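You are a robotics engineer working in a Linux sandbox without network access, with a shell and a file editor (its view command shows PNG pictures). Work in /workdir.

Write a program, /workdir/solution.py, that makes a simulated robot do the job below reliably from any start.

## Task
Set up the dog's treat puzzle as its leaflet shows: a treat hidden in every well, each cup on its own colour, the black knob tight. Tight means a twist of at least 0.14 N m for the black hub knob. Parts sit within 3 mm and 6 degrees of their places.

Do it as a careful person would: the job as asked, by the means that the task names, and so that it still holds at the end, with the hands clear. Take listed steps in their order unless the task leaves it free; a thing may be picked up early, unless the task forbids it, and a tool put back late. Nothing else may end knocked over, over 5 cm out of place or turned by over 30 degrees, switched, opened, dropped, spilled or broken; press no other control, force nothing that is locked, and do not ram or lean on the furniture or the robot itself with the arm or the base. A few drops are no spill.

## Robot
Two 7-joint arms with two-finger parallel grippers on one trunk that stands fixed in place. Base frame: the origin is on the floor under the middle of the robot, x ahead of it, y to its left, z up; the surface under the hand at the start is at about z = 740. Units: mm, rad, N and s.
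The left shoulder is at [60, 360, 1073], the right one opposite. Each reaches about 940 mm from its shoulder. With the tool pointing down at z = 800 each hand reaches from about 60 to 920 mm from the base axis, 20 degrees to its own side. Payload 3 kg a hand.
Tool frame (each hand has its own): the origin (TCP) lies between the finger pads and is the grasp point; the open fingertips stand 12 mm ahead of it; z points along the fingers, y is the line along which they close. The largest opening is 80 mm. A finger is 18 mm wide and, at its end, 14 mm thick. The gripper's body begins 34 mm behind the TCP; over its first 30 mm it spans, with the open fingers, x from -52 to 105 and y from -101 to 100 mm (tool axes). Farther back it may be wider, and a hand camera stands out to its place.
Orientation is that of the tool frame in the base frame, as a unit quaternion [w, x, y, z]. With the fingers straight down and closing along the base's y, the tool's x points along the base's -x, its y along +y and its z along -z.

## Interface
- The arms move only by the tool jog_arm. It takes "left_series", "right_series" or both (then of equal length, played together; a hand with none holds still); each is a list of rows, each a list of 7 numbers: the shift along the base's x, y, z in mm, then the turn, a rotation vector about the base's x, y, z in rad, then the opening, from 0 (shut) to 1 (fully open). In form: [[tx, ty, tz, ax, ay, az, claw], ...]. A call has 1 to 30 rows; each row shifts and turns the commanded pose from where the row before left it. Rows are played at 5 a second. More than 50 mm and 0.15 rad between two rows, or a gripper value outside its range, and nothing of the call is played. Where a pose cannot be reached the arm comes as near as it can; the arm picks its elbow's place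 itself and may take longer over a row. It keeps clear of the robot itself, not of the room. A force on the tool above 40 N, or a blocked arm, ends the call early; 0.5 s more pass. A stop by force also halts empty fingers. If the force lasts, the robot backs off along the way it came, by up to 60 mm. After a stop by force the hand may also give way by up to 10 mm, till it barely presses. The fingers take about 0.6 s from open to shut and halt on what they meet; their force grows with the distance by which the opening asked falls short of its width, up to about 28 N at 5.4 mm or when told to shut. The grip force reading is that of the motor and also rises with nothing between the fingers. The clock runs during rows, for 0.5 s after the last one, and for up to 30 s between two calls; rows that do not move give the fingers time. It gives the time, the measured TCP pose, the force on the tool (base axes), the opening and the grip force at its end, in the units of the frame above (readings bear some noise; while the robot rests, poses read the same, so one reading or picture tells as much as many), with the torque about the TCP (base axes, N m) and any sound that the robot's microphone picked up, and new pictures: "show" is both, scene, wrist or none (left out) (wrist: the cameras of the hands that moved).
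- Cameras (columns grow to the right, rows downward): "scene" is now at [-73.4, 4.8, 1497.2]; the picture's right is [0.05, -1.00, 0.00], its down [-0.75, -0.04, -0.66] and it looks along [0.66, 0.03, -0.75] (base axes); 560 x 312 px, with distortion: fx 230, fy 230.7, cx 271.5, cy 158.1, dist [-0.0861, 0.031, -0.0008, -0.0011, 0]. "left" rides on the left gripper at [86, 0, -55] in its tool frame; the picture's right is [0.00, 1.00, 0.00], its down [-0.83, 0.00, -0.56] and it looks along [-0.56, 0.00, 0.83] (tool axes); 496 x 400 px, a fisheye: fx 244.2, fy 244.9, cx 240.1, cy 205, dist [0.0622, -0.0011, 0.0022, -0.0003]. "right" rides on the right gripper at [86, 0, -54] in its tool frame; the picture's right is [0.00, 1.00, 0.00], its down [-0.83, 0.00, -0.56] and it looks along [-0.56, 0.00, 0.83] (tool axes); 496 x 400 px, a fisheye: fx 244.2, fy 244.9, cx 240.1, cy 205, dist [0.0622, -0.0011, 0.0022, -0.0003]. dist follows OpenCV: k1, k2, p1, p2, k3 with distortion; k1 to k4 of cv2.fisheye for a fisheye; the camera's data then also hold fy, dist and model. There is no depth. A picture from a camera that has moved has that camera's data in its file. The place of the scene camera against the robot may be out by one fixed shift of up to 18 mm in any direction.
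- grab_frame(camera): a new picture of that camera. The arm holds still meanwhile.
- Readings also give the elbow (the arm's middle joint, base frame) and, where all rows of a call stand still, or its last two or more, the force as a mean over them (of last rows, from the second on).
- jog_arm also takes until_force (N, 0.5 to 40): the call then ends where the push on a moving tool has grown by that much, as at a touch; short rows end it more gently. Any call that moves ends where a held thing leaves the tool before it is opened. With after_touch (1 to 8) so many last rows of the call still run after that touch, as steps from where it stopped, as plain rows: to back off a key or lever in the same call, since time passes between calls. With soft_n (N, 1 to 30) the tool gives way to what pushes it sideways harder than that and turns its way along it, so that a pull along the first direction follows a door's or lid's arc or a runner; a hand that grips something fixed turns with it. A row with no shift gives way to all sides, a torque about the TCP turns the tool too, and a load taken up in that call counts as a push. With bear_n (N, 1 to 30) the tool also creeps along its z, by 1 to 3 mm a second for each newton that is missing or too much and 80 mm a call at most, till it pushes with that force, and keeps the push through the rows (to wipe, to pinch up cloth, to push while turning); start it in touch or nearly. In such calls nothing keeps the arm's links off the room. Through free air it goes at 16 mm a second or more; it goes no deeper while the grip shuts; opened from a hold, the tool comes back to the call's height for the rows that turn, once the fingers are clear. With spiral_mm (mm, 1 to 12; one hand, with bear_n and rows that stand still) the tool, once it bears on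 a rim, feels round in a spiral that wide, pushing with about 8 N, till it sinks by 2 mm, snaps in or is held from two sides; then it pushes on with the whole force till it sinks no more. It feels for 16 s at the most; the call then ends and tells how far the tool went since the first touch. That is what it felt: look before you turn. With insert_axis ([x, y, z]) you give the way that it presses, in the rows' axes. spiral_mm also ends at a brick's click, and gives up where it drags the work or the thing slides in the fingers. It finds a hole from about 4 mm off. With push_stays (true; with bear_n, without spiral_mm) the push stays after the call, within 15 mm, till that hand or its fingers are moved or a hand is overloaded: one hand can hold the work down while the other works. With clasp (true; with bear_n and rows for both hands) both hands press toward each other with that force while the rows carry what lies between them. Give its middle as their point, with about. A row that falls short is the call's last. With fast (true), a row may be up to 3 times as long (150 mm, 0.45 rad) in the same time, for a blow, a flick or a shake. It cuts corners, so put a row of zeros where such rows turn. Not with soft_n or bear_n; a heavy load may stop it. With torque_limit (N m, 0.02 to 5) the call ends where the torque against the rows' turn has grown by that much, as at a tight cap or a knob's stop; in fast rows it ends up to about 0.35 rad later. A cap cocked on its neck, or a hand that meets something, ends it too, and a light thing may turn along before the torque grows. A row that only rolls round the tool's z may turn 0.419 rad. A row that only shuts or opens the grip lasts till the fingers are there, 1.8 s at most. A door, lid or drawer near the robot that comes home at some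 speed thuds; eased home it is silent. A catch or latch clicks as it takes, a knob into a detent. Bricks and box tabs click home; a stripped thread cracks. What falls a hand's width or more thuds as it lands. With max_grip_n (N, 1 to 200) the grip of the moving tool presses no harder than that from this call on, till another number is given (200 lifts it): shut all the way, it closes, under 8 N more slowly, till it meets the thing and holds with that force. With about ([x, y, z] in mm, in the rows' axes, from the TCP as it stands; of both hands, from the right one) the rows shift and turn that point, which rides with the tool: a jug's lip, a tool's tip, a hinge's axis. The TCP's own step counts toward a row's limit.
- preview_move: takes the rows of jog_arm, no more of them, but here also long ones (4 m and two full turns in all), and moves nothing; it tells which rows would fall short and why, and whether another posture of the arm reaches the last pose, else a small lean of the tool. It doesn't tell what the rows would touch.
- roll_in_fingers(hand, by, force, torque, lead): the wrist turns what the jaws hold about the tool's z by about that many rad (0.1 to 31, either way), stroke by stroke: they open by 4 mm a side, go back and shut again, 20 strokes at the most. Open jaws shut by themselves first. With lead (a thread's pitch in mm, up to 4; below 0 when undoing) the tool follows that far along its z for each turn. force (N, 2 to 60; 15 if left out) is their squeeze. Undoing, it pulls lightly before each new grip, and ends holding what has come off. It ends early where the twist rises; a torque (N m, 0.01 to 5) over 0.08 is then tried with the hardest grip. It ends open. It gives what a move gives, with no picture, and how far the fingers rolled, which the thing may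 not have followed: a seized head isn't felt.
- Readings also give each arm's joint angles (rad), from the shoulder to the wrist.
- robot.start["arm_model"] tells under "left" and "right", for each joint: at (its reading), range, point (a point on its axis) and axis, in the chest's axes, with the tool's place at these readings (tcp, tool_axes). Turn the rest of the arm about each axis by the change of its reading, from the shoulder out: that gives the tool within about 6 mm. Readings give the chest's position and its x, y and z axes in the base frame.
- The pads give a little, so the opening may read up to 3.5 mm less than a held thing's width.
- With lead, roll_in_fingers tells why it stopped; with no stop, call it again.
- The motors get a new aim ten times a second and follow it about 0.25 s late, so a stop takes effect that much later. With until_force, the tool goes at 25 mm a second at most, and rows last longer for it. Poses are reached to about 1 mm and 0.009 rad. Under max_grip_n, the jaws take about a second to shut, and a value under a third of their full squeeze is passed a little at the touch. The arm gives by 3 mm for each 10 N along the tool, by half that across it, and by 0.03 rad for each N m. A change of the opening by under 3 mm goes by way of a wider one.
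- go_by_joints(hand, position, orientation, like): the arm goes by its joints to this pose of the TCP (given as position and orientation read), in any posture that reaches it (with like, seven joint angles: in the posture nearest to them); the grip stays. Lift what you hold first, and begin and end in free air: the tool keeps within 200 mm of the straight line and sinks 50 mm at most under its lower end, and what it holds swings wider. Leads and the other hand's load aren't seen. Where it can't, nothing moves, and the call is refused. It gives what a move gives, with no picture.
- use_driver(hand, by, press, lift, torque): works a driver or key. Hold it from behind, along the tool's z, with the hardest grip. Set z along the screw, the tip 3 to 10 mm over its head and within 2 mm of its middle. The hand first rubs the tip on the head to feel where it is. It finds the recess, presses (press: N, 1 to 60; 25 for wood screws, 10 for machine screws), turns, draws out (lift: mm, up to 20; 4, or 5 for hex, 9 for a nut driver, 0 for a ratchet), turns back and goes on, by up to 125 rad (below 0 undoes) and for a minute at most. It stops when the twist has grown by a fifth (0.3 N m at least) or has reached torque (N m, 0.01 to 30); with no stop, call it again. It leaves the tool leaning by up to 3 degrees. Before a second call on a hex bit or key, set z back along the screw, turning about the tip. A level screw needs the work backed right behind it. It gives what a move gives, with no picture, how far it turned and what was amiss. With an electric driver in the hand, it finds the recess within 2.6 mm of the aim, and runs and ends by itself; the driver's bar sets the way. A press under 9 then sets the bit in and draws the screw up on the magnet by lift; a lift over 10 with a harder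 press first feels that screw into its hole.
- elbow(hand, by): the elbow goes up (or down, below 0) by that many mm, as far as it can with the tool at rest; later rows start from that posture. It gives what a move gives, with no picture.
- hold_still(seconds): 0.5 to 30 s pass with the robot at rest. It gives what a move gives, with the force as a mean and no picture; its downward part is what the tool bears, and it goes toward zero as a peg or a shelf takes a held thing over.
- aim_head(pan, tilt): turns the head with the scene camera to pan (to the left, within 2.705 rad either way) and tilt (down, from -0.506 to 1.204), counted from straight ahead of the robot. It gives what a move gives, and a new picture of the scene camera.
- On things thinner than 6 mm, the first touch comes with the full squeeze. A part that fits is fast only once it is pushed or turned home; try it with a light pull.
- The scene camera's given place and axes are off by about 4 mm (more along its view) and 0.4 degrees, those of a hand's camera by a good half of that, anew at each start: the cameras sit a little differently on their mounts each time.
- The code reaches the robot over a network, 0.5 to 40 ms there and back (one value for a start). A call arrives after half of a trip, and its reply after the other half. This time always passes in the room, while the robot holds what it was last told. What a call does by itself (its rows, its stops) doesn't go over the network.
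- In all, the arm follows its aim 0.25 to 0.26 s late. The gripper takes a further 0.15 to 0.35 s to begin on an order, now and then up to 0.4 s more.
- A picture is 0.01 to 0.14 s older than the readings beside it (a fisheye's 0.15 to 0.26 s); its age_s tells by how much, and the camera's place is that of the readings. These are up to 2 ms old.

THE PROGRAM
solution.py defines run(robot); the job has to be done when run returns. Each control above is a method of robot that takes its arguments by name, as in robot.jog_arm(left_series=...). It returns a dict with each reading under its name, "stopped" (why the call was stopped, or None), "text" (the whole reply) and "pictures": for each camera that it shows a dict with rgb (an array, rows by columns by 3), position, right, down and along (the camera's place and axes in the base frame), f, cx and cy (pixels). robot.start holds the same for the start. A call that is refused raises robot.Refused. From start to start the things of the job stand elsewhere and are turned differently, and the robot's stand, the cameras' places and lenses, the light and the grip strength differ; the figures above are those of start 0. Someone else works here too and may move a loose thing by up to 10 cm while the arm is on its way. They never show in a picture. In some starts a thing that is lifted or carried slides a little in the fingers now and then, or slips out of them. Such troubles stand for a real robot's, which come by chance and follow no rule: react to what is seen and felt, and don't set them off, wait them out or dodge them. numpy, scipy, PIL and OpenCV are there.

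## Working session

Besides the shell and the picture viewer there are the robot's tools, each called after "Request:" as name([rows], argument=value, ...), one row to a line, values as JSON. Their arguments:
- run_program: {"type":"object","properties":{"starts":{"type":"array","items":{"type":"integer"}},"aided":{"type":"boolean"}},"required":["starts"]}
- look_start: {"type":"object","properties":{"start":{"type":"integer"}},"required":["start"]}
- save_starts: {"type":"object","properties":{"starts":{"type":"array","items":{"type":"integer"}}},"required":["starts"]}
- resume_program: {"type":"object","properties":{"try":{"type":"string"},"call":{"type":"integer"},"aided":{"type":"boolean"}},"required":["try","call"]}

Start 0 reads:
time: 0.0
left_position: [552.7, 351.7, 1053.5]
left_orientation: [0.0, 0.0, 1.0, 0.0]
left_ft_force: [-0.6, 0.5, 0.7]
left_wrist_torque: [0.0, 0.01, 0.02]
left_grip_width: 80.0
left_finger_force: 0.1
left_joint angles: [0.044, -0.143, -0.026, 2.281, -0.003, 1.004, 0.019]
left_elbow: [97.0, 363.4, 1397.2]
right_position: [556.7, -156.2, 1038.9]
right_orientation: [0.0, 0.0, 1.0, 0.0]
right_ft_force: [-0.7, 0.6, -0.4]
right_wrist_torque: [-0.01, -0.01, 0.02]
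right_grip_width: 79.9
right_finger_force: 0.0
right_joint angles: [0.318, 0.002, 0.072, 2.154, 0.0, 0.986, 0.389]
right_elbow: [136.6, -328.5, 1392.9]
chest position: [-0.1, -0.0, 1072.9]
chest axes: [[1.0, -0.0002, 0.0], [0.0002, 1.0, 0.0], [0.0, 0.0, 1.0]]
head pan, tilt: [0.052, 0.853]
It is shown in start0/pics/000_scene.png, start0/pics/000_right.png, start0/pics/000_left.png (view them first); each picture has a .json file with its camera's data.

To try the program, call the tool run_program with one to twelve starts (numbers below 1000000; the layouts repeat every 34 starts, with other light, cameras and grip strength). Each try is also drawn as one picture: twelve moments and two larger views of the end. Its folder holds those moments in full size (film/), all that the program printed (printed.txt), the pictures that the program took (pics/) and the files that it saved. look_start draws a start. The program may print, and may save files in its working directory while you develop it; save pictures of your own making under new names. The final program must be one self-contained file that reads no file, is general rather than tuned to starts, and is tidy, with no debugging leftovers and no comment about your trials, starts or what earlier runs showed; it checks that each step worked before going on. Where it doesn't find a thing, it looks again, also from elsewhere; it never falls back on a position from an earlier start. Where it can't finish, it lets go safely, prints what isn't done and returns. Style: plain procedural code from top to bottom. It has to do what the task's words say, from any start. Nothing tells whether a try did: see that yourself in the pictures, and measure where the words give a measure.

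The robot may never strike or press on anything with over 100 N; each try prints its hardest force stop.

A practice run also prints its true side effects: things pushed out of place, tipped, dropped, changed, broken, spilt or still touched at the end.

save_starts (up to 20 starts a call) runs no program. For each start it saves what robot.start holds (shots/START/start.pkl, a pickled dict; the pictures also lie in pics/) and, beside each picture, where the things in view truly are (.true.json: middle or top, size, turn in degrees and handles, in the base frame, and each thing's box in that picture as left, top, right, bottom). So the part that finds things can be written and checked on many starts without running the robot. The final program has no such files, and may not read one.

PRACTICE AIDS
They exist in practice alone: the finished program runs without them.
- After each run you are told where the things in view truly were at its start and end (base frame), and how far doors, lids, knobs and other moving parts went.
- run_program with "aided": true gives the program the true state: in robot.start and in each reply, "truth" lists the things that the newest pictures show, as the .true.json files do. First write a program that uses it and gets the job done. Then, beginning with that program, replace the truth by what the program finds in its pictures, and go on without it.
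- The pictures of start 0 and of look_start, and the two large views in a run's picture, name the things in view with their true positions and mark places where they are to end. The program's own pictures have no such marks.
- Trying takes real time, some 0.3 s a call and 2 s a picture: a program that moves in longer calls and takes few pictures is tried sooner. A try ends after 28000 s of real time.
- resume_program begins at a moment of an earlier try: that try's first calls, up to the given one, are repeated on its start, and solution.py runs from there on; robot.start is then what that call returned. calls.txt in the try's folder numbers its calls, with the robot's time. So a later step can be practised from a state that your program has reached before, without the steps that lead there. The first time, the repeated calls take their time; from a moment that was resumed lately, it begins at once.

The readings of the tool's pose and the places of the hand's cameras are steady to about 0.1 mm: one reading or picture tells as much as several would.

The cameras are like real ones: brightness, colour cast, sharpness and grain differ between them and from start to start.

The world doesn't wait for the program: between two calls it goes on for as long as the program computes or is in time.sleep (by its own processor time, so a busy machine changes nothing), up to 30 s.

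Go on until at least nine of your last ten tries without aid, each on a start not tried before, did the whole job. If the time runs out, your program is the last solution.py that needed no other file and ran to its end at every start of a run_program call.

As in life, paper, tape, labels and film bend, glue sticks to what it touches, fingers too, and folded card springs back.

```bash
cd /workdir; ls -laR . | head -50; for f in start0/pics/*.json; do echo $f; cat $f; echo; done
```

```text
.:
total 16
drwxr-xr-x  4 agent agent 4096 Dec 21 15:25 .
drwxr-xr-x 22 root  root  4096 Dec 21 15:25 ..
drwxr-xr-x  2 agent agent 4096 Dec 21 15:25 pics
drwxr-xr-x  3 agent agent 4096 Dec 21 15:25 start0

./pics:
total 8
drwxr-xr-x 2 agent agent 4096 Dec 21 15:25 .
drwxr-xr-x 4 agent agent 4096 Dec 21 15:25 ..

./start0:
total 12
drwxr-xr-x 3 agent agent 4096 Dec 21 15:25 .
drwxr-xr-x 4 agent agent 4096 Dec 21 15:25 ..
drwxr-xr-x 2 agent agent 4096 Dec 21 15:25 pics

./start0/pics:
total 868
drwxr-xr-x 2 agent agent   4096 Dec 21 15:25 .
drwxr-xr-x 3 agent agent   4096 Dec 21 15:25 ..
-rw-r--r-- 1 agent agent    271 Jan  1  1970 000_left.json
-rw-r--r-- 1 agent agent 282136 Jan  1  1970 000_left.png
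-rw-r--r-- 1 agent agent    272 Jan  1  1970 000_right.json
-rw-r--r-- 1 agent agent 300273 Jan  1  1970 000_right.png
-rw-r--r-- 1 agent agent    272 Jan  1  1970 000_scene.json
-rw-r--r-- 1 agent agent 279422 Jan  1  1970 000_scene.png
start0/pics/000_left.json
{"position": [467.0, 352.0, 1107.4], "right": [0.001, 1.0, -0.0002], "down": [0.8271, -0.0006, 0.5621], "along": [0.5621, -0.0006, -0.8271], "f": 244.2, "cx": 240.1, "cy": 205.0, "fy": 244.9, "dist": [0.0622, -0.0011, 0.0022, -0.0003], "model": "fisheye", "age_s": 0.235}
start0/pics/000_right.json
{"position": [471.7, -156.0, 1092.9], "right": [0.0007, 1.0, -0.0008], "down": [0.8271, -0.0001, 0.5621], "along": [0.5621, -0.001, -0.8271], "f": 244.2, "cx": 240.1, "cy": 205.0, "fy": 244.9, "dist": [0.0622, -0.0011, 0.0022, -0.0003], "model": "fisheye", "age_s": 0.249}
start0/pics/000_scene.json
{"position": [-73.4, 4.8, 1497.2], "right": [0.0526, -0.9986, 0.0], "down": [-0.7521, -0.0396, -0.6579], "along": [0.657, 0.0346, -0.7531], "f": 230.0, "cx": 271.5, "cy": 158.1, "fy": 230.7, "dist": [-0.0861, 0.031, -0.0008, -0.0011, 0], "model": "radial", "age_s": 0.017}
```

View /workdir/start0/pics/000_scene.png

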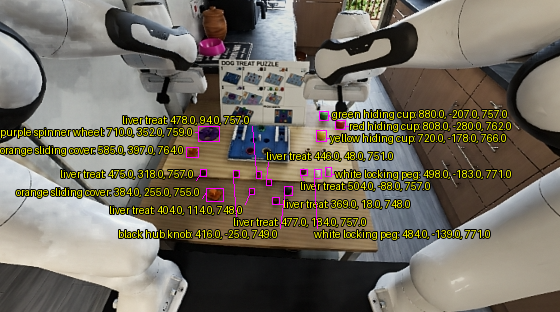

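View /workdir/start0/pics/000_right.png

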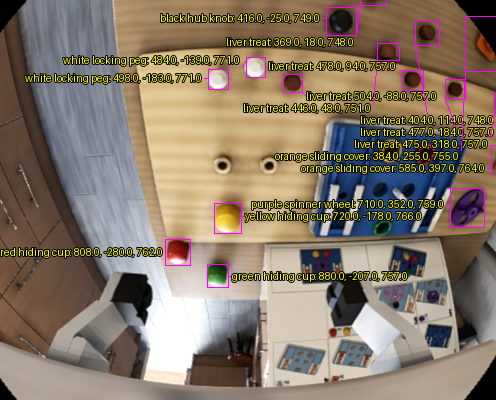

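View /workdir/start0/pics/000_left.png

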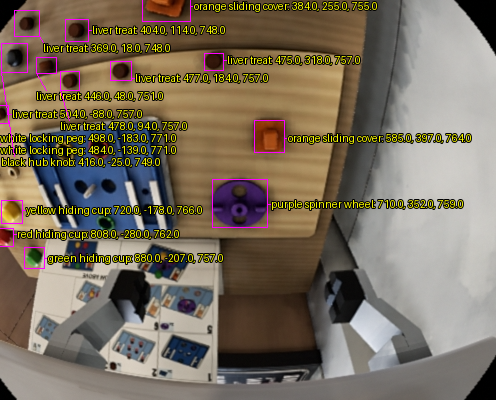

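Request:
save_starts(starts=[0,1,2,3,4,5,6,7,8,9,10,11,12,13,14,15,16,17,18,19])

```text
shots/0: start.pkl, pics/000_scene.true.json, pics/000_right.true.json, pics/000_left.true.json
shots/1: start.pkl, pics/000_scene.true.json, pics/000_right.true.json, pics/000_left.true.json
shots/2: start.pkl, pics/000_scene.true.json, pics/000_right.true.json, pics/000_left.true.json
shots/3: start.pkl, pics/000_scene.true.json, pics/000_right.true.json, pics/000_left.true.json
shots/4: start.pkl, pics/000_scene.true.json, pics/000_right.true.json, pics/000_left.true.json
shots/5: start.pkl, pics/000_scene.true.json, pics/000_right.true.json, pics/000_left.true.json
shots/6: start.pkl, pics/000_scene.true.json, pics/000_right.true.json, pics/000_left.true.json
shots/7: start.pkl, pics/000_scene.true.json, pics/000_right.true.json, pics/000_left.true.json
shots/8: start.pkl, pics/000_scene.true.json, pics/000_right.true.json, pics/000_left.true.json
shots/9: start.pkl, pics/000_scene.true.json, pics/000_right.true.json, pics/000_left.true.json
shots/10: start.pkl, pics/000_scene.true.json, pics/000_right.true.json, pics/000_left.true.json
shots/11: start.pkl, pics/000_scene.true.json, pics/000_right.true.json, pics/000_left.true.json
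shots/12: start.pkl, pics/000_scene.true.json, pics/000_right.true.json, pics/000_left.true.json
shots/13: start.pkl, pics/000_scene.true.json, pics/000_right.true.json, pics/000_left.true.json
shots/14: start.pkl, pics/000_scene.true.json, pics/000_right.true.json, pics/000_left.true.json
shots/15: start.pkl, pics/000_scene.true.json, pics/000_right.true.json, pics/000_left.true.json
shots/16: start.pkl, pics/000_scene.true.json, pics/000_right.true.json, pics/000_left.true.json
shots/17: start.pkl, pics/000_scene.true.json, pics/000_right.true.json, pics/000_left.true.json
shots/18: start.pkl, pics/000_scene.true.json, pics/000_right.true.json, pics/000_left.true.json
shots/19: start.pkl, pics/000_scene.true.json, pics/000_right.true.json, pics/000_left.true.json
```

```bash
cd /workdir; ls -R shots | head -30; cat shots/0/pics/*scene*.true.json; nproc; free -g; python3 -c "import cv2, scipy, numpy, sys; print(cv2.__version__, scipy.__version__, numpy.__version__, sys.version)"; pip list 2>/dev/null
```

```text
shots:
0
1
10
11
12
13
14
15
16
17
18
19
2
3
4
5
6
7
8
9

shots/0:
pics
start.pkl

shots/0/pics:
000_left.json
000_left.png
000_left.true.json
{"time_s": 0.0, "things": [{"name": "liver treat", "centre": [369.0, 18.0, 748.0], "size": [22.0, 22.0, 16.0], "yaw": 26.0, "tilt": 0, "foot_top_z": [740.0, 755.0], "box": [272, 197, 279, 204]}, {"name": "liver treat", "centre": [504.0, -88.0, 757.0], "size": [22.0, 22.0, 16.0], "yaw": -47.0, "tilt": 0, "foot_top_z": [749.0, 764.0], "box": [300, 169, 307, 175]}, {"name": "liver treat", "centre": [446.0, 48.0, 751.0], "size": [22.0, 22.0, 16.0], "yaw": -89.0, "tilt": 90, "foot_top_z": [738.0, 763.0], "box": [266, 179, 271, 185]}, {"name": "liver treat", "centre": [404.0, 114.0, 748.0], "size": [22.0, 22.0, 16.0], "yaw":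 -31.0, "tilt": 0, "foot_top_z": [740.0, 755.0], "box": [249, 188, 254, 194]}, {"name": "liver treat", "centre": [477.0, 184.0, 757.0], "size": [22.0, 22.0, 16.0], "yaw": -15.0, "tilt": 0, "foot_top_z": [749.0, 764.0], "box": [233, 170, 239, 177]}, {"name": "liver treat", "centre": [475.0, 318.0, 757.0], "size": [22.0, 22.0, 16.0], "yaw": -25.0, "tilt": 0, "foot_top_z": [749.0, 764.0], "box": [200, 169, 206, 176]}, {"name": "liver treat", "centre": [478.0, 94.0, 757.0], "size": [22.0, 22.0, 16.0], "yaw": 144.0, "tilt": 0, "foot_top_z": [749.0, 764.0], "box": [256, 171, 261, 178]}, {"name": "red hiding cup", "centre": [808.0, -280.0, 762.0], "size": [44.0, 44.0, 34.0], "yaw": 22.0, "tilt": 15, "foot_top_z": [738.0, 786.0], "box": [335, 120, 345, 129]}, {"name": "yellow hiding cup", "centre": [720.0, -178.0, 766.0], "size": [44.0, 44.0, 34.0], "yaw": -90.0, "tilt": 0, "foot_top_z": [749.0, 783.0], "box": [316, 130, 326, 141]}, {"name": "green hiding cup", "centre": [880.0, -207.0, 757.0], "size": [44.0, 44.0, 34.0], "yaw": -149.0, "tilt": 0, "foot_top_z": [740.0, 774.0], "box": [319, 111, 328, 120]}, {"name": "orange sliding cover", "centre": [384.0, 255.0, 755.0], "size": [42.0, 50.0, 30.0], "yaw": 160.0, "tilt": 0, "foot_top_z": [740.0, 770.0], "box": [206, 188, 223, 201]}, {"name": "white locking peg", "centre": [498.0, -183.0, 771.0], "size": [23.0, 23.0, 44.0], "yaw": -158.0, "tilt": 0, "foot_top_z": [749.0, 793.0], "box": [325, 167, 331, 176]}, {"name": "orange sliding cover", "centre": [585.0, 397.0, 764.0], "size": [42.0, 50.0, 30.0], "yaw": -90.0, "tilt": 0, "foot_top_z": [749.0, 779.0], "box": [186, 147, 198, 157]}, {"name": "white locking peg", "centre": [484.0, -139.0, 771.0], "size": [23.0, 23.0, 44.0], "yaw": 2.0, "tilt": 0, "foot_top_z": [749.0, 793.0], "box":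 [314, 169, 321, 178]}, {"name": "purple spinner wheel", "centre": [710.0, 352.0, 759.0], "size": [98.0, 95.0, 20.0], "yaw": -90.0, "tilt": 0, "foot_top_z": [749.0, 769.0], "box": [198, 126, 219, 141]}, {"name": "black hub knob", "centre": [416.0, -25.0, 749.0], "size": [30.0, 30.0, 17.0], "yaw": 2.0, "tilt": 0, "foot_top_z": [740.0, 757.0], "box": [284, 186, 292, 195]}]}2
               total        used        free      shared  buff/cache   available
Mem:               3           0           3           0           0           3
Swap:              0           0           0
4.12.0 1.16.1 2.3.5 3.13.15 (main, Aug  5 2026, 12:25:43) [GCC 15.3.0]
```

```bash
cd /workdir; python3 -c "
import pickle
s=pickle.load(open('shots/0/start.pkl','rb'))
for k,v in s.items():
    if k=='pictures':
        for c,p in v.items(): print(c,{a:(b if a!='rgb' else b.shape) for a,b in p.items()})
    else: print(k,':',v)
"
mkdir -p view; python3 -c "
import cv2,numpy as np
for c in ['scene','right','left']:
    im=cv2.imread(f'shots/0/pics/000_{c}.png')
    cv2.imwrite(f'view/s0_{c}.png',cv2.resize(im,None,fx=3,fy=3,interpolation=cv2.INTER_CUBIC))
"
```

```text
stopped : None
text : time: 0.0
left_position: [552.7, 351.7, 1053.5]
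left_orientation: [0.0, 0.0, 1.0, 0.0]
left_ft_force: [-0.6, 0.5, 0.7]
left_wrist_torque: [0.0, 0.01, 0.02]
left_grip_width: 80.0
left_finger_force: 0.1
left_joint angles: [0.044, -0.143, -0.026, 2.281, -0.003, 1.004, 0.019]
left_elbow: [97.0, 363.4, 1397.2]
right_position: [556.7, -156.2, 1038.9]
right_orientation: [0.0, 0.0, 1.0, 0.0]
right_ft_force: [-0.7, 0.6, -0.4]
right_wrist_torque: [-0.01, -0.01, 0.02]
right_grip_width: 79.9
right_finger_force: 0.0
right_joint angles: [0.318, 0.002, 0.072, 2.154, 0.0, 0.986, 0.389]
right_elbow: [136.6, -328.5, 1392.9]
chest position: [-0.1, -0.0, 1072.9]
chest axes: [[1.0, -0.0002, 0.0], [0.0002, 1.0, 0.0], [0.0, 0.0, 1.0]]
head pan, tilt: [0.052, 0.853]
time : 0.0
left_position : [552.7, 351.7, 1053.5]
left_orientation : [0.0, 0.0, 1.0, 0.0]
left_ft_force : [-0.6, 0.5, 0.7]
left_wrist_torque : [0.0, 0.01, 0.02]
left_grip_width : 80.0
left_finger_force : 0.1
left_joint angles : [0.044, -0.143, -0.026, 2.281, -0.003, 1.004, 0.019]
left_elbow : [97.0, 363.4, 1397.2]
right_position : [556.7, -156.2, 1038.9]
right_orientation : [0.0, 0.0, 1.0, 0.0]
right_ft_force : [-0.7, 0.6, -0.4]
right_wrist_torque : [-0.01, -0.01, 0.02]
right_grip_width : 79.9
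right_finger_force : 0.0
right_joint angles : [0.318, 0.002, 0.072, 2.154, 0.0, 0.986, 0.389]
right_elbow : [136.6, -328.5, 1392.9]
chest position : [-0.1, -0.0, 1072.9]
chest axes : [[1.0, -0.0002, 0.0], [0.0002, 1.0, 0.0], [0.0, 0.0, 1.0]]
head pan, tilt : [0.052, 0.853]
scene {'position': array([ -73.4,    4.8, 1497.2]), 'right': array([ 0.0526, -0.9986,  0.    ]), 'down': array([-0.7521, -0.0396, -0.6579]), 'along': array([ 0.657 ,  0.0346, -0.7531]), 'f': 230.0, 'cx': 271.5, 'cy': 158.1, 'fy': 230.7, 'dist': array([-0.0861,  0.031 , -0.0008, -0.0011,  0.    ]), 'model': 'radial', 'age_s': 0.017, 'rgb': (312, 560, 3)}
right {'position': array([ 471.7, -156. , 1092.9]), 'right': array([ 7.e-04,  1.e+00, -8.e-04]), 'down': array([ 8.271e-01, -1.000e-04,  5.621e-01]), 'along': array([ 0.5621, -0.001 , -0.8271]), 'f': 244.2, 'cx': 240.1, 'cy': 205.0, 'fy': 244.9, 'dist': array([ 0.0622, -0.0011,  0.0022, -0.0003]), 'model': 'fisheye', 'age_s': 0.249, 'rgb': (400, 496, 3)}
left {'position': array([ 467. ,  352. , 1107.4]), 'right': array([ 1.e-03,  1.e+00, -2.e-04]), 'down': array([ 8.271e-01, -6.000e-04,  5.621e-01]), 'along': array([ 5.621e-01, -6.000e-04, -8.271e-01]), 'f': 244.2, 'cx': 240.1, 'cy': 205.0, 'fy': 244.9, 'dist': array([ 0.0622, -0.0011,  0.0022, -0.0003]), 'model': 'fisheye', 'age_s': 0.235, 'rgb': (400, 496, 3)}
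arm_model : {'left': {'at': [0.04294, -0.14294, -0.02548, 2.28167, -0.00436, 1.00269, 0.01972], 'range': [[-2.86234, 2.86234], [-1.72788, 1.72788], [-2.86234, 2.86234], [0.10472, 3.03687], [-2.86234, 2.86234], [-0.57596, 3.12414], [-3.64774, 2.07694]], 'point': [[60.0, 360.0, 0.0], [60.0, 360.0, 0.0], [15.0, 361.9, 312.8], [96.7, 360.5, 324.5], [464.7, 353.6, 187.5], [464.7, 353.6, 187.5], [552.7, 351.8, 80.5]], 'axis': [[0.0, 0.0, -1.0], [0.0429, 0.9991, 0.0], [0.1424, -0.0061, -0.9898], [0.0176, 0.9998, -0.0036], [-0.8428, 0.0168, 0.5379], [0.0199, 0.9998, 0.0], [-0.0001, 0.0, 1.0]], 'slides': [False, False, False, False, False, False, False], 'tcp': [552.7, 351.8, -19.5], 'tool_axes': [[-1.0, 0.0002, -0.0001], [0.0002, 1.0, 0.0], [0.0001, 0.0, -1.0]]}, 'right': {'at': [0.318, 0.00192, 0.07173, 2.15339, -0.00017, 0.98646, 0.39008], 'range': [[-2.86234, 2.86234], [-1.72788, 1.72788], [-2.86234, 2.86234], [0.10472, 3.03687], [-2.86234, 2.86234], [-0.57596, 3.12414], [-3.64774, 2.07694]], 'point': [[60.0, -360.0, 0.0], [60.0, -360.0, 0.0], [60.6, -359.8, 316.0], [136.9, -328.5, 315.8], [475.2, -189.5, 172.8], [475.2, -189.5, 172.8], [556.6, -156.0, 65.8]], 'axis': [[0.0, 0.0, 1.0], [-0.3127, 0.9499, 0.0], [0.0019, 0.0006, 1.0], [-0.3799, 0.925, 0.0001], [0.7714, 0.3169, -0.5518], [-0.38, 0.925, 0.0], [-0.0001, -0.0001, -1.0]], 'slides': [False, False, False, False, False, False, False], 'tcp': [556.6, -156.1, -34.2], 'tool_axes': [[-1.0, 0.0002, 0.0001], [0.0002, 1.0, -0.0001], [-0.0001, -0.0001, -1.0]]}}
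```

View /workdir/view/s0_scene.png

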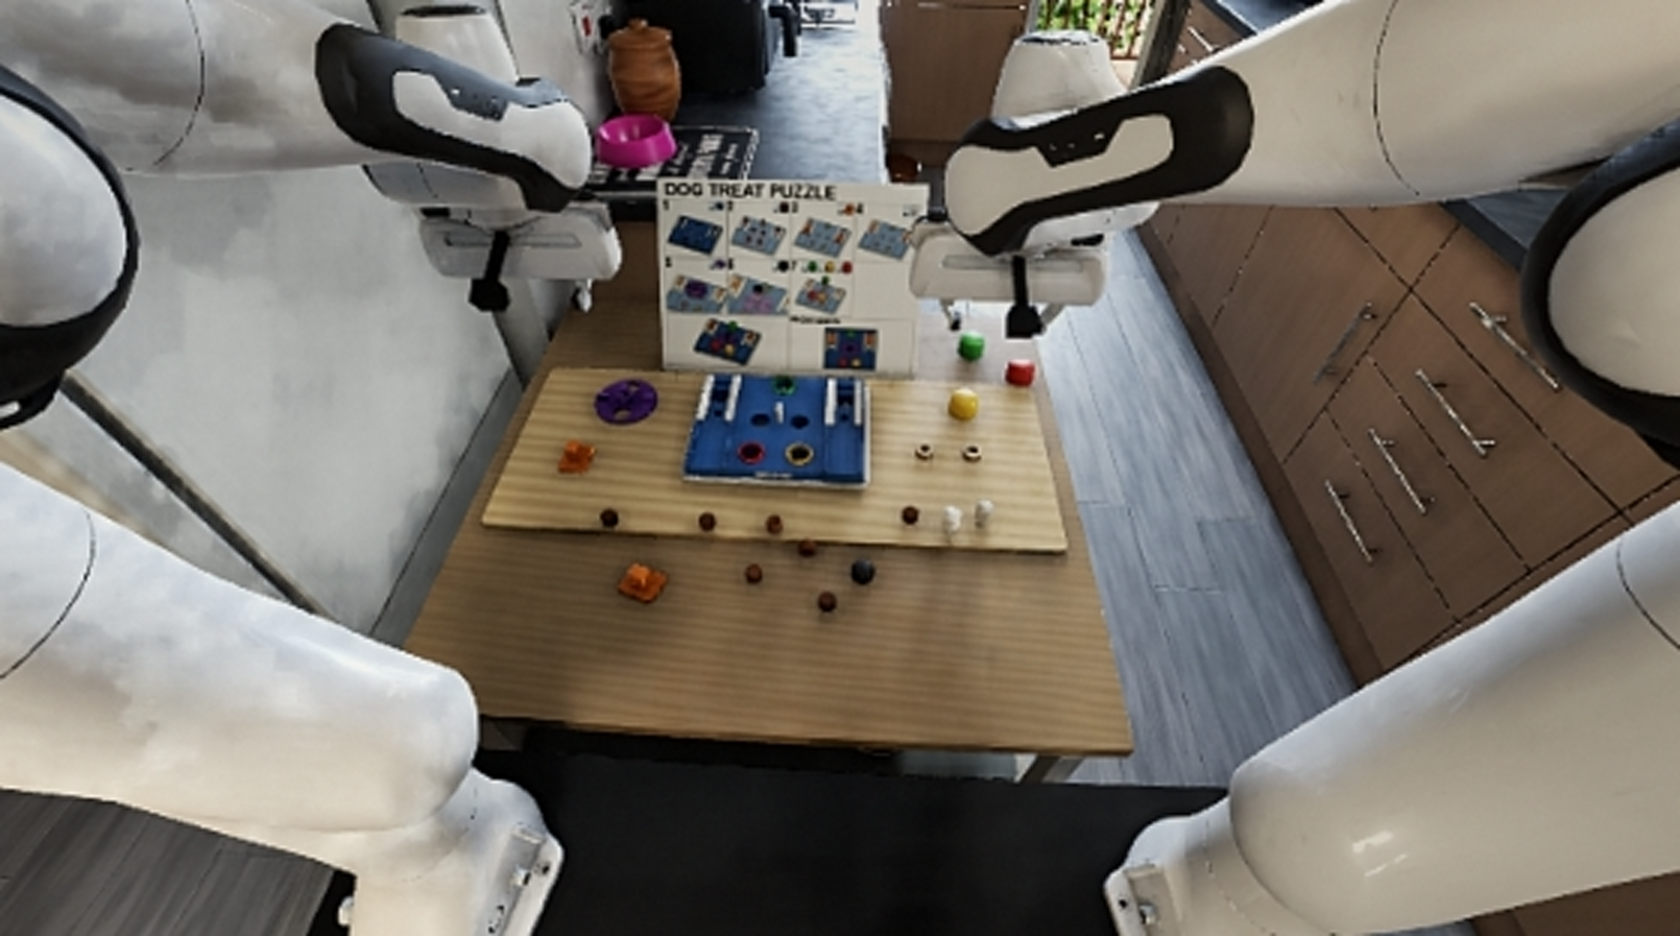

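View /workdir/view/s0_right.png

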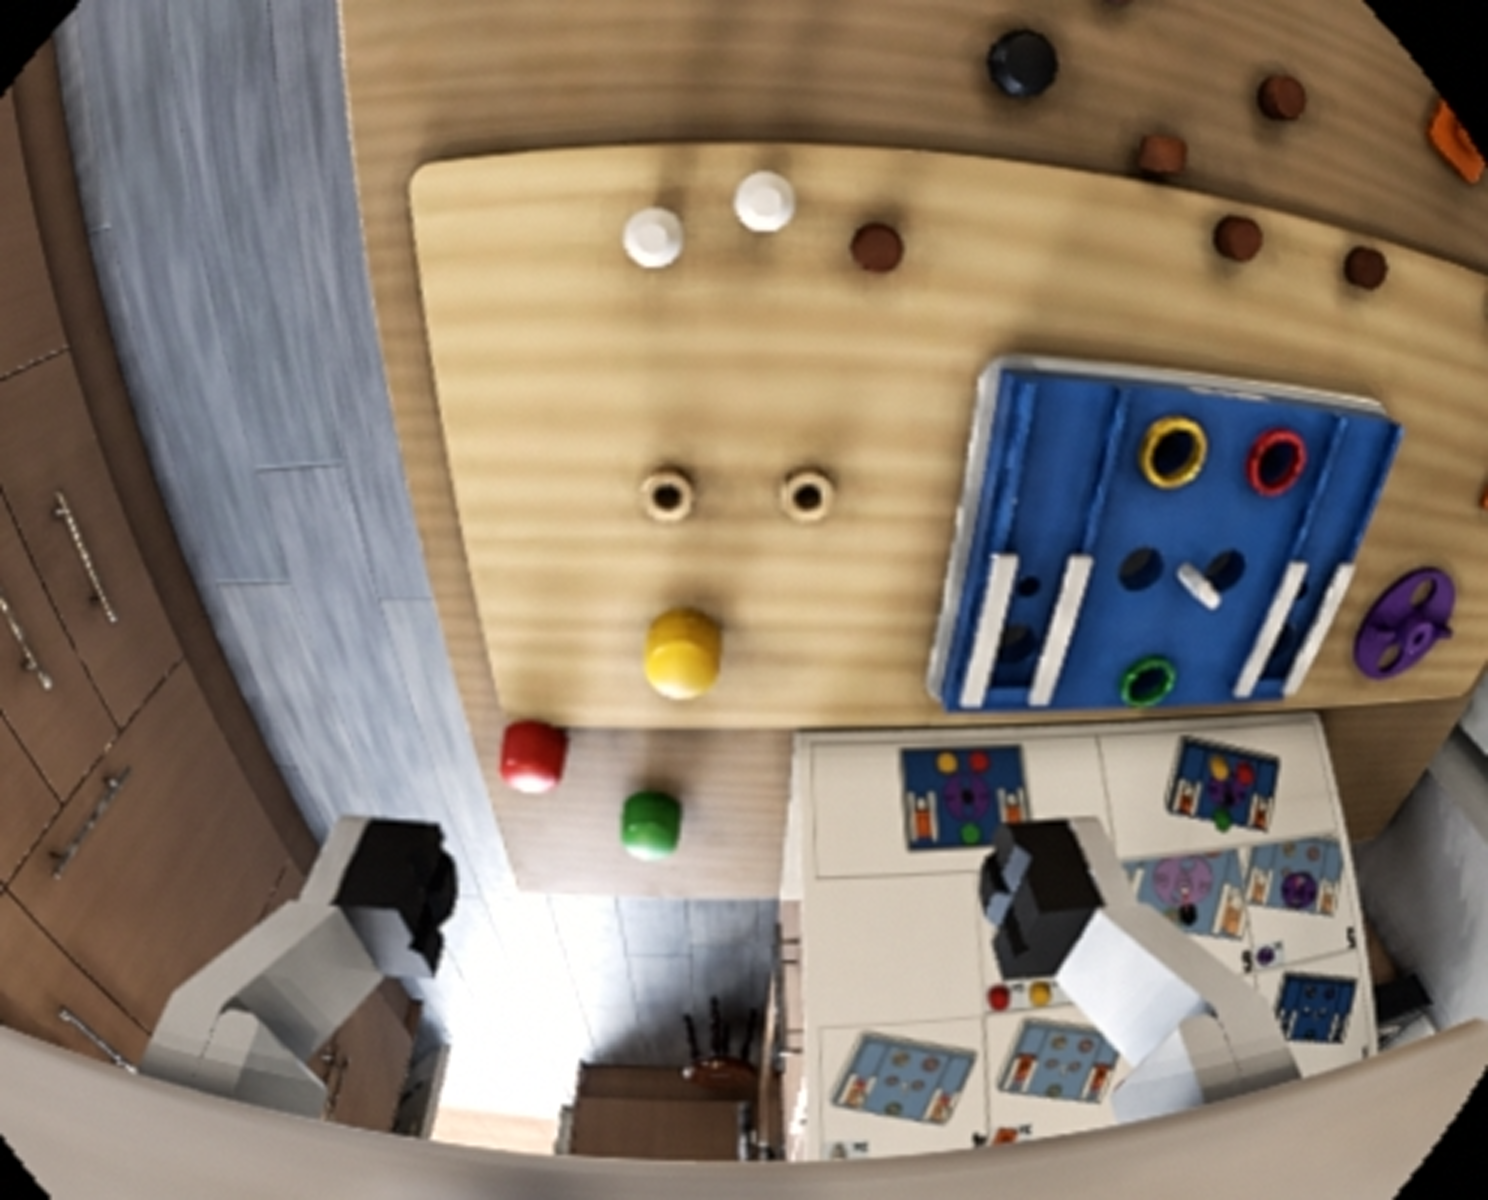

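```bash
cd /workdir; python3 -c "
import cv2,numpy as np
for g in range(2):
    rows=[]
    for r in range(4):
        row=[]
        for c in range(3):
            i=g*12+r*3+c
            if i>19: row.append(np.zeros((400,640,3),np.uint8)); continue
            im=cv2.imread(f'shots/{i}/pics/000_scene.png')[50:250,120:440]
            im=cv2.resize(im,None,fx=2,fy=2,interpolation=cv2.INTER_CUBIC)
            cv2.putText(im,str(i),(5,25),0,1,(0,0,255),2)
            row.append(im)
        rows.append(np.hstack(row))
    cv2.imwrite(f'view/all{g}.png',np.vstack(rows))
"
```

```text
(no output)
```

View /workdir/view/all0.png

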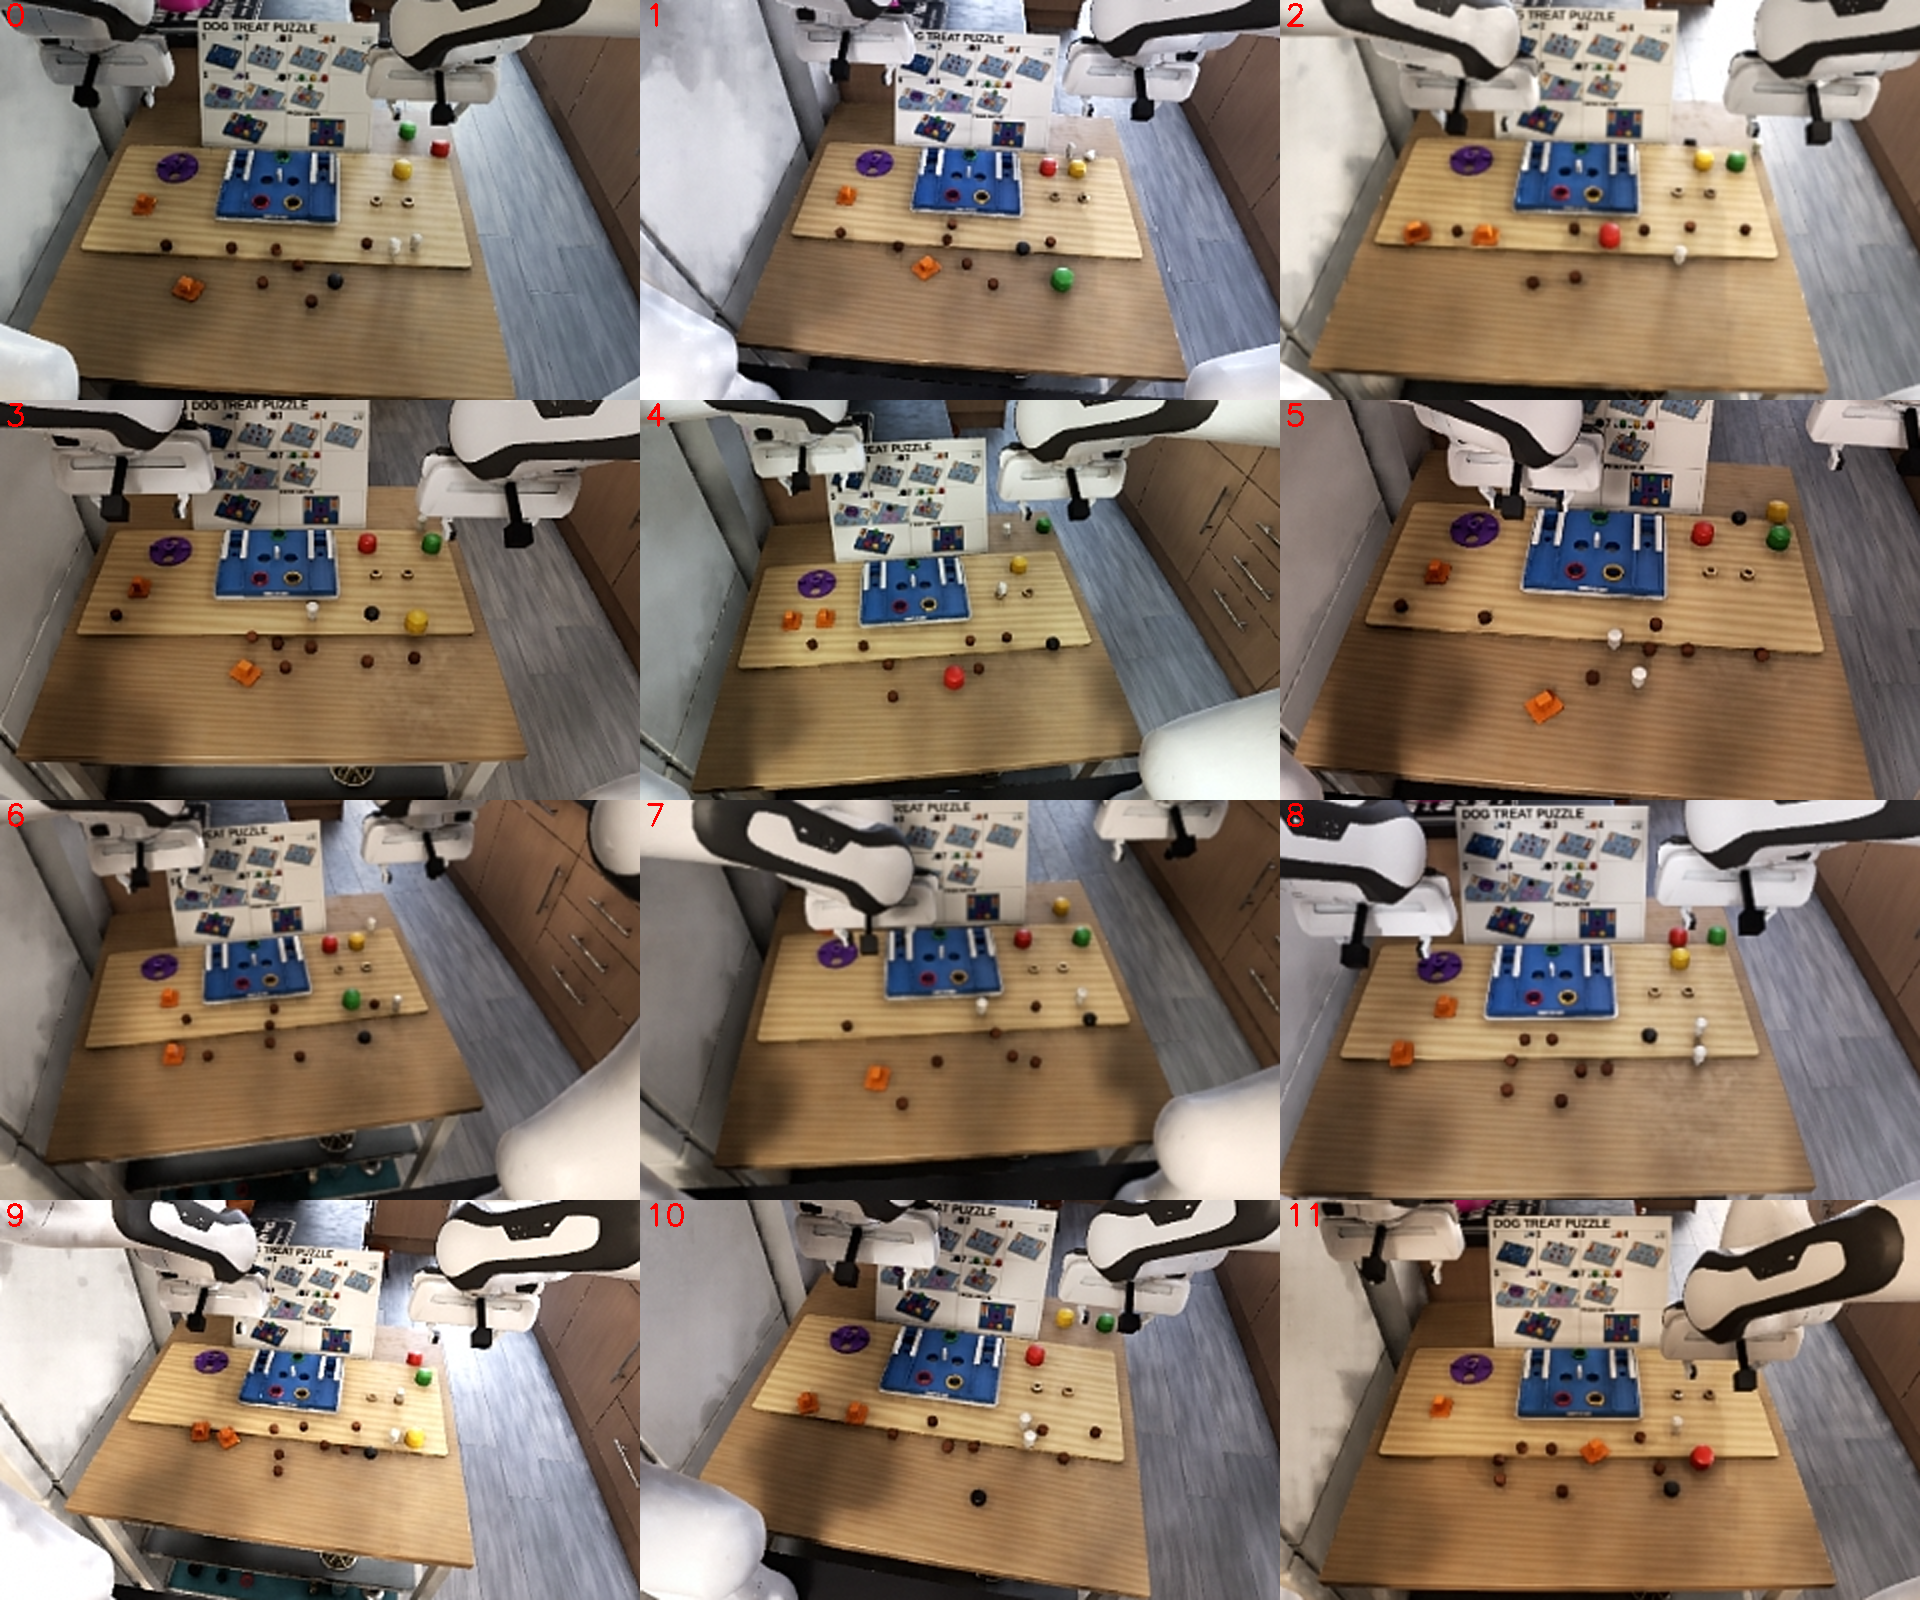

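View /workdir/view/all1.png

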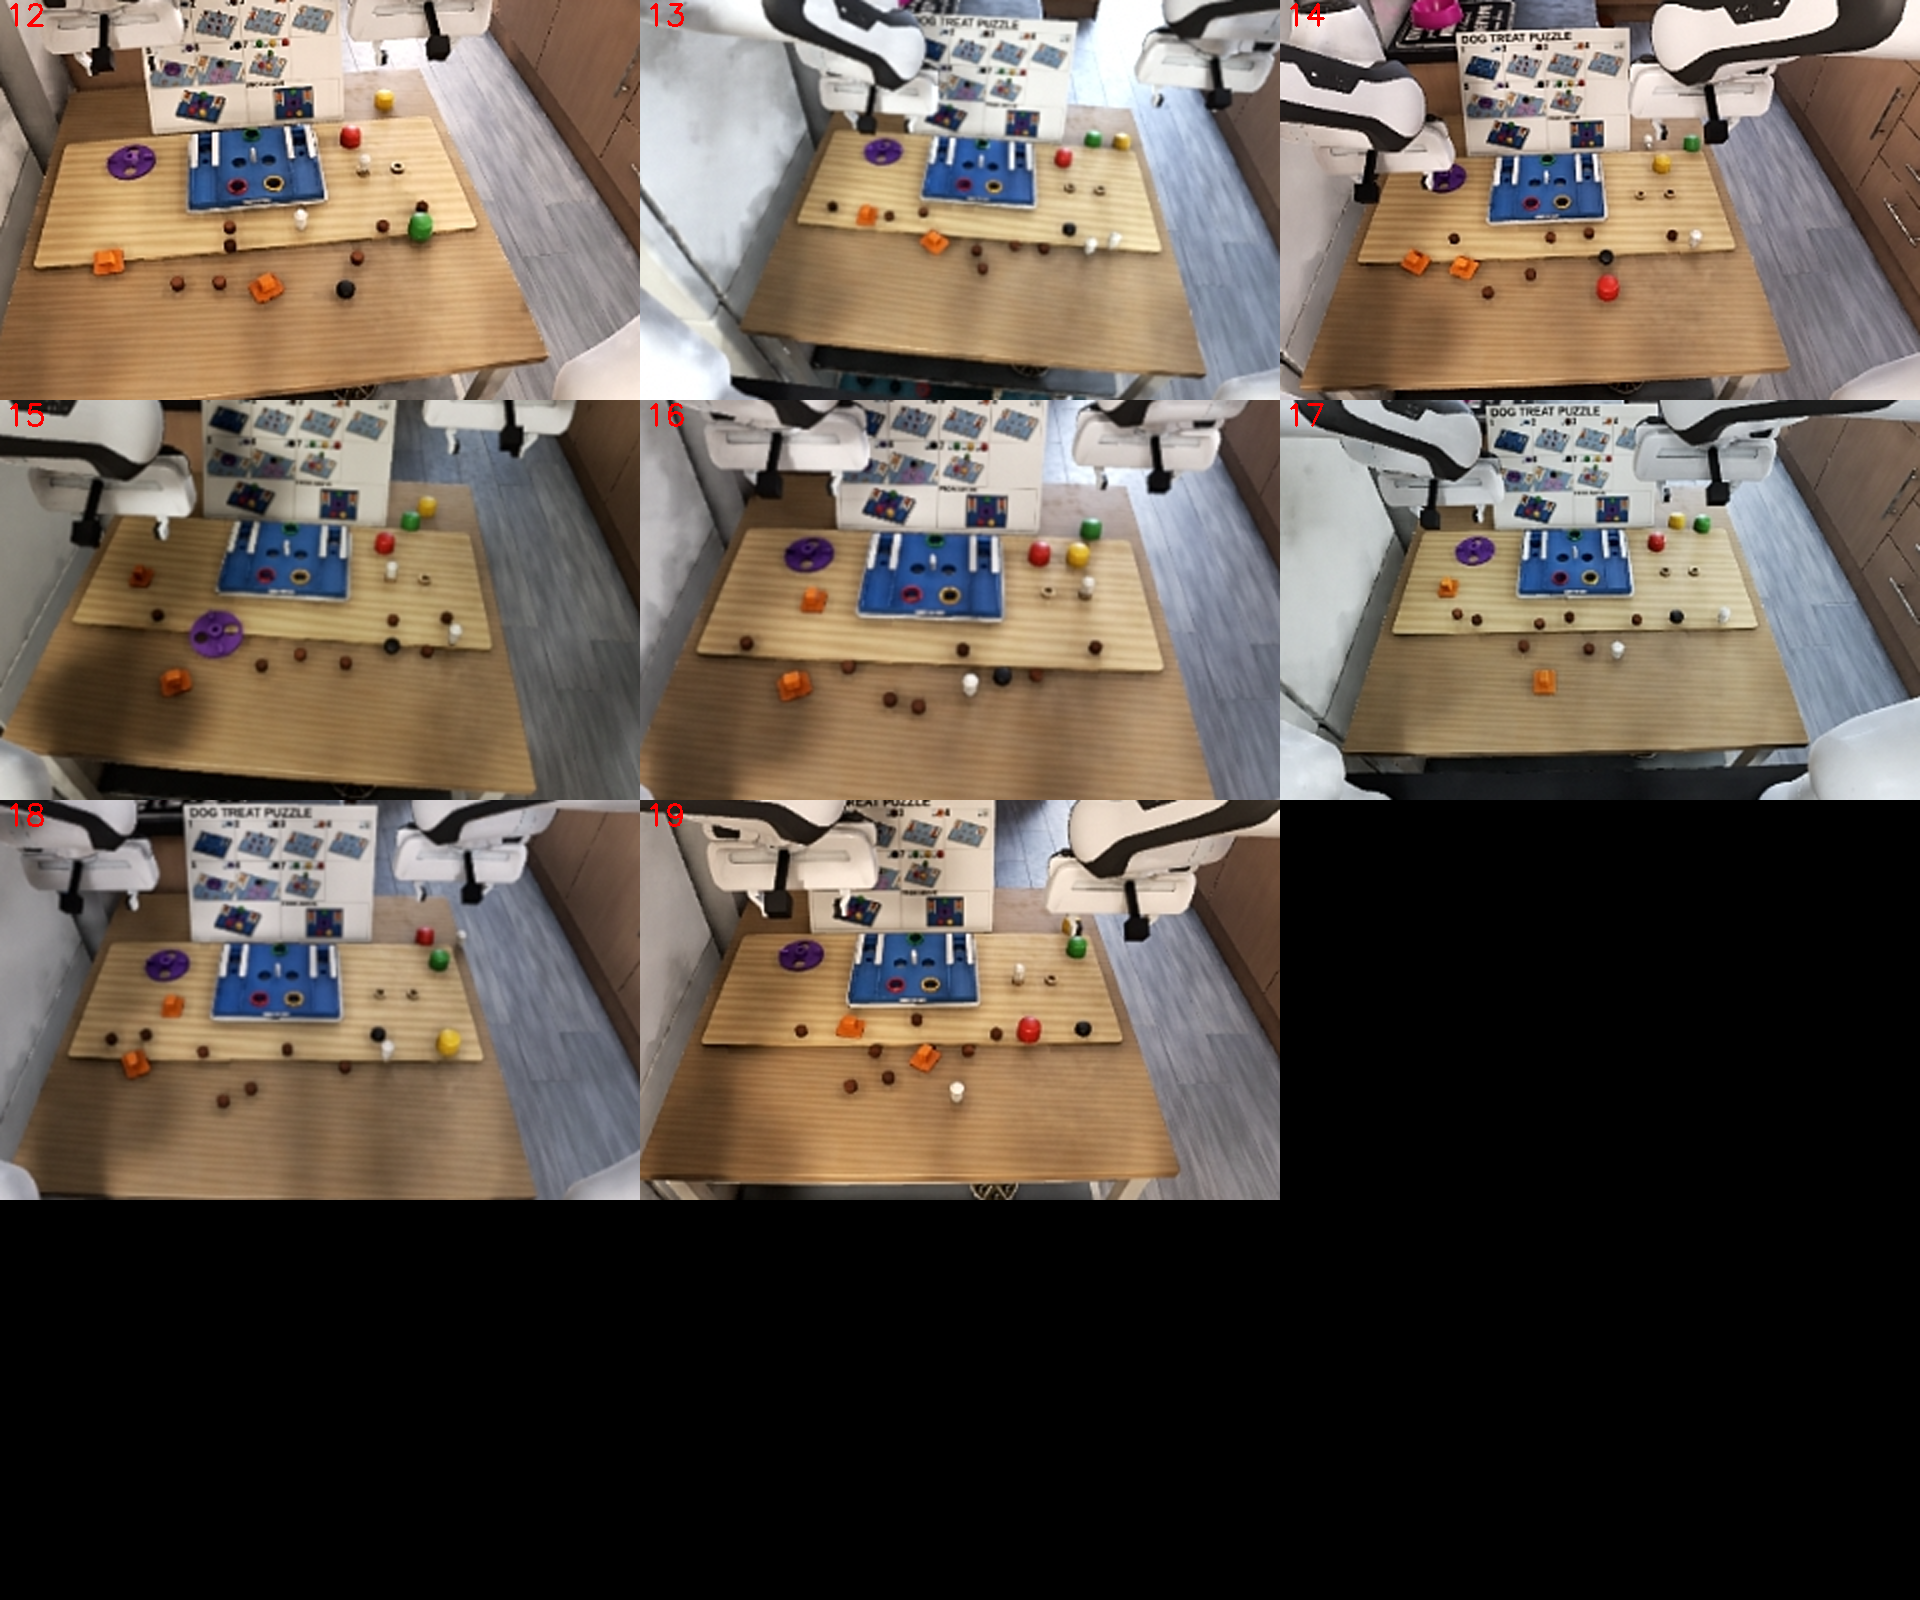

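Request:
save_starts(starts=[20,21,22,23,24,25,26,27,28,29,30,31,32,33,34,35,68])

```text
shots/20: start.pkl, pics/000_scene.true.json, pics/000_right.true.json, pics/000_left.true.json
shots/21: start.pkl, pics/000_scene.true.json, pics/000_right.true.json, pics/000_left.true.json
shots/22: start.pkl, pics/000_scene.true.json, pics/000_right.true.json, pics/000_left.true.json
shots/23: start.pkl, pics/000_scene.true.json, pics/000_right.true.json, pics/000_left.true.json
shots/24: start.pkl, pics/000_scene.true.json, pics/000_right.true.json, pics/000_left.true.json
shots/25: start.pkl, pics/000_scene.true.json, pics/000_right.true.json, pics/000_left.true.json
shots/26: start.pkl, pics/000_scene.true.json, pics/000_right.true.json, pics/000_left.true.json
shots/27: start.pkl, pics/000_scene.true.json, pics/000_right.true.json, pics/000_left.true.json
shots/28: start.pkl, pics/000_scene.true.json, pics/000_right.true.json, pics/000_left.true.json
shots/29: start.pkl, pics/000_scene.true.json, pics/000_right.true.json, pics/000_left.true.json
shots/30: start.pkl, pics/000_scene.true.json, pics/000_right.true.json, pics/000_left.true.json
shots/31: start.pkl, pics/000_scene.true.json, pics/000_right.true.json, pics/000_left.true.json
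shots/32: start.pkl, pics/000_scene.true.json, pics/000_right.true.json, pics/000_left.true.json
shots/33: start.pkl, pics/000_scene.true.json, pics/000_right.true.json, pics/000_left.true.json
shots/34: start.pkl, pics/000_scene.true.json, pics/000_right.true.json, pics/000_left.true.json
shots/35: start.pkl, pics/000_scene.true.json, pics/000_right.true.json, pics/000_left.true.json
shots/68: start.pkl, pics/000_scene.true.json, pics/000_right.true.json, pics/000_left.true.json
```

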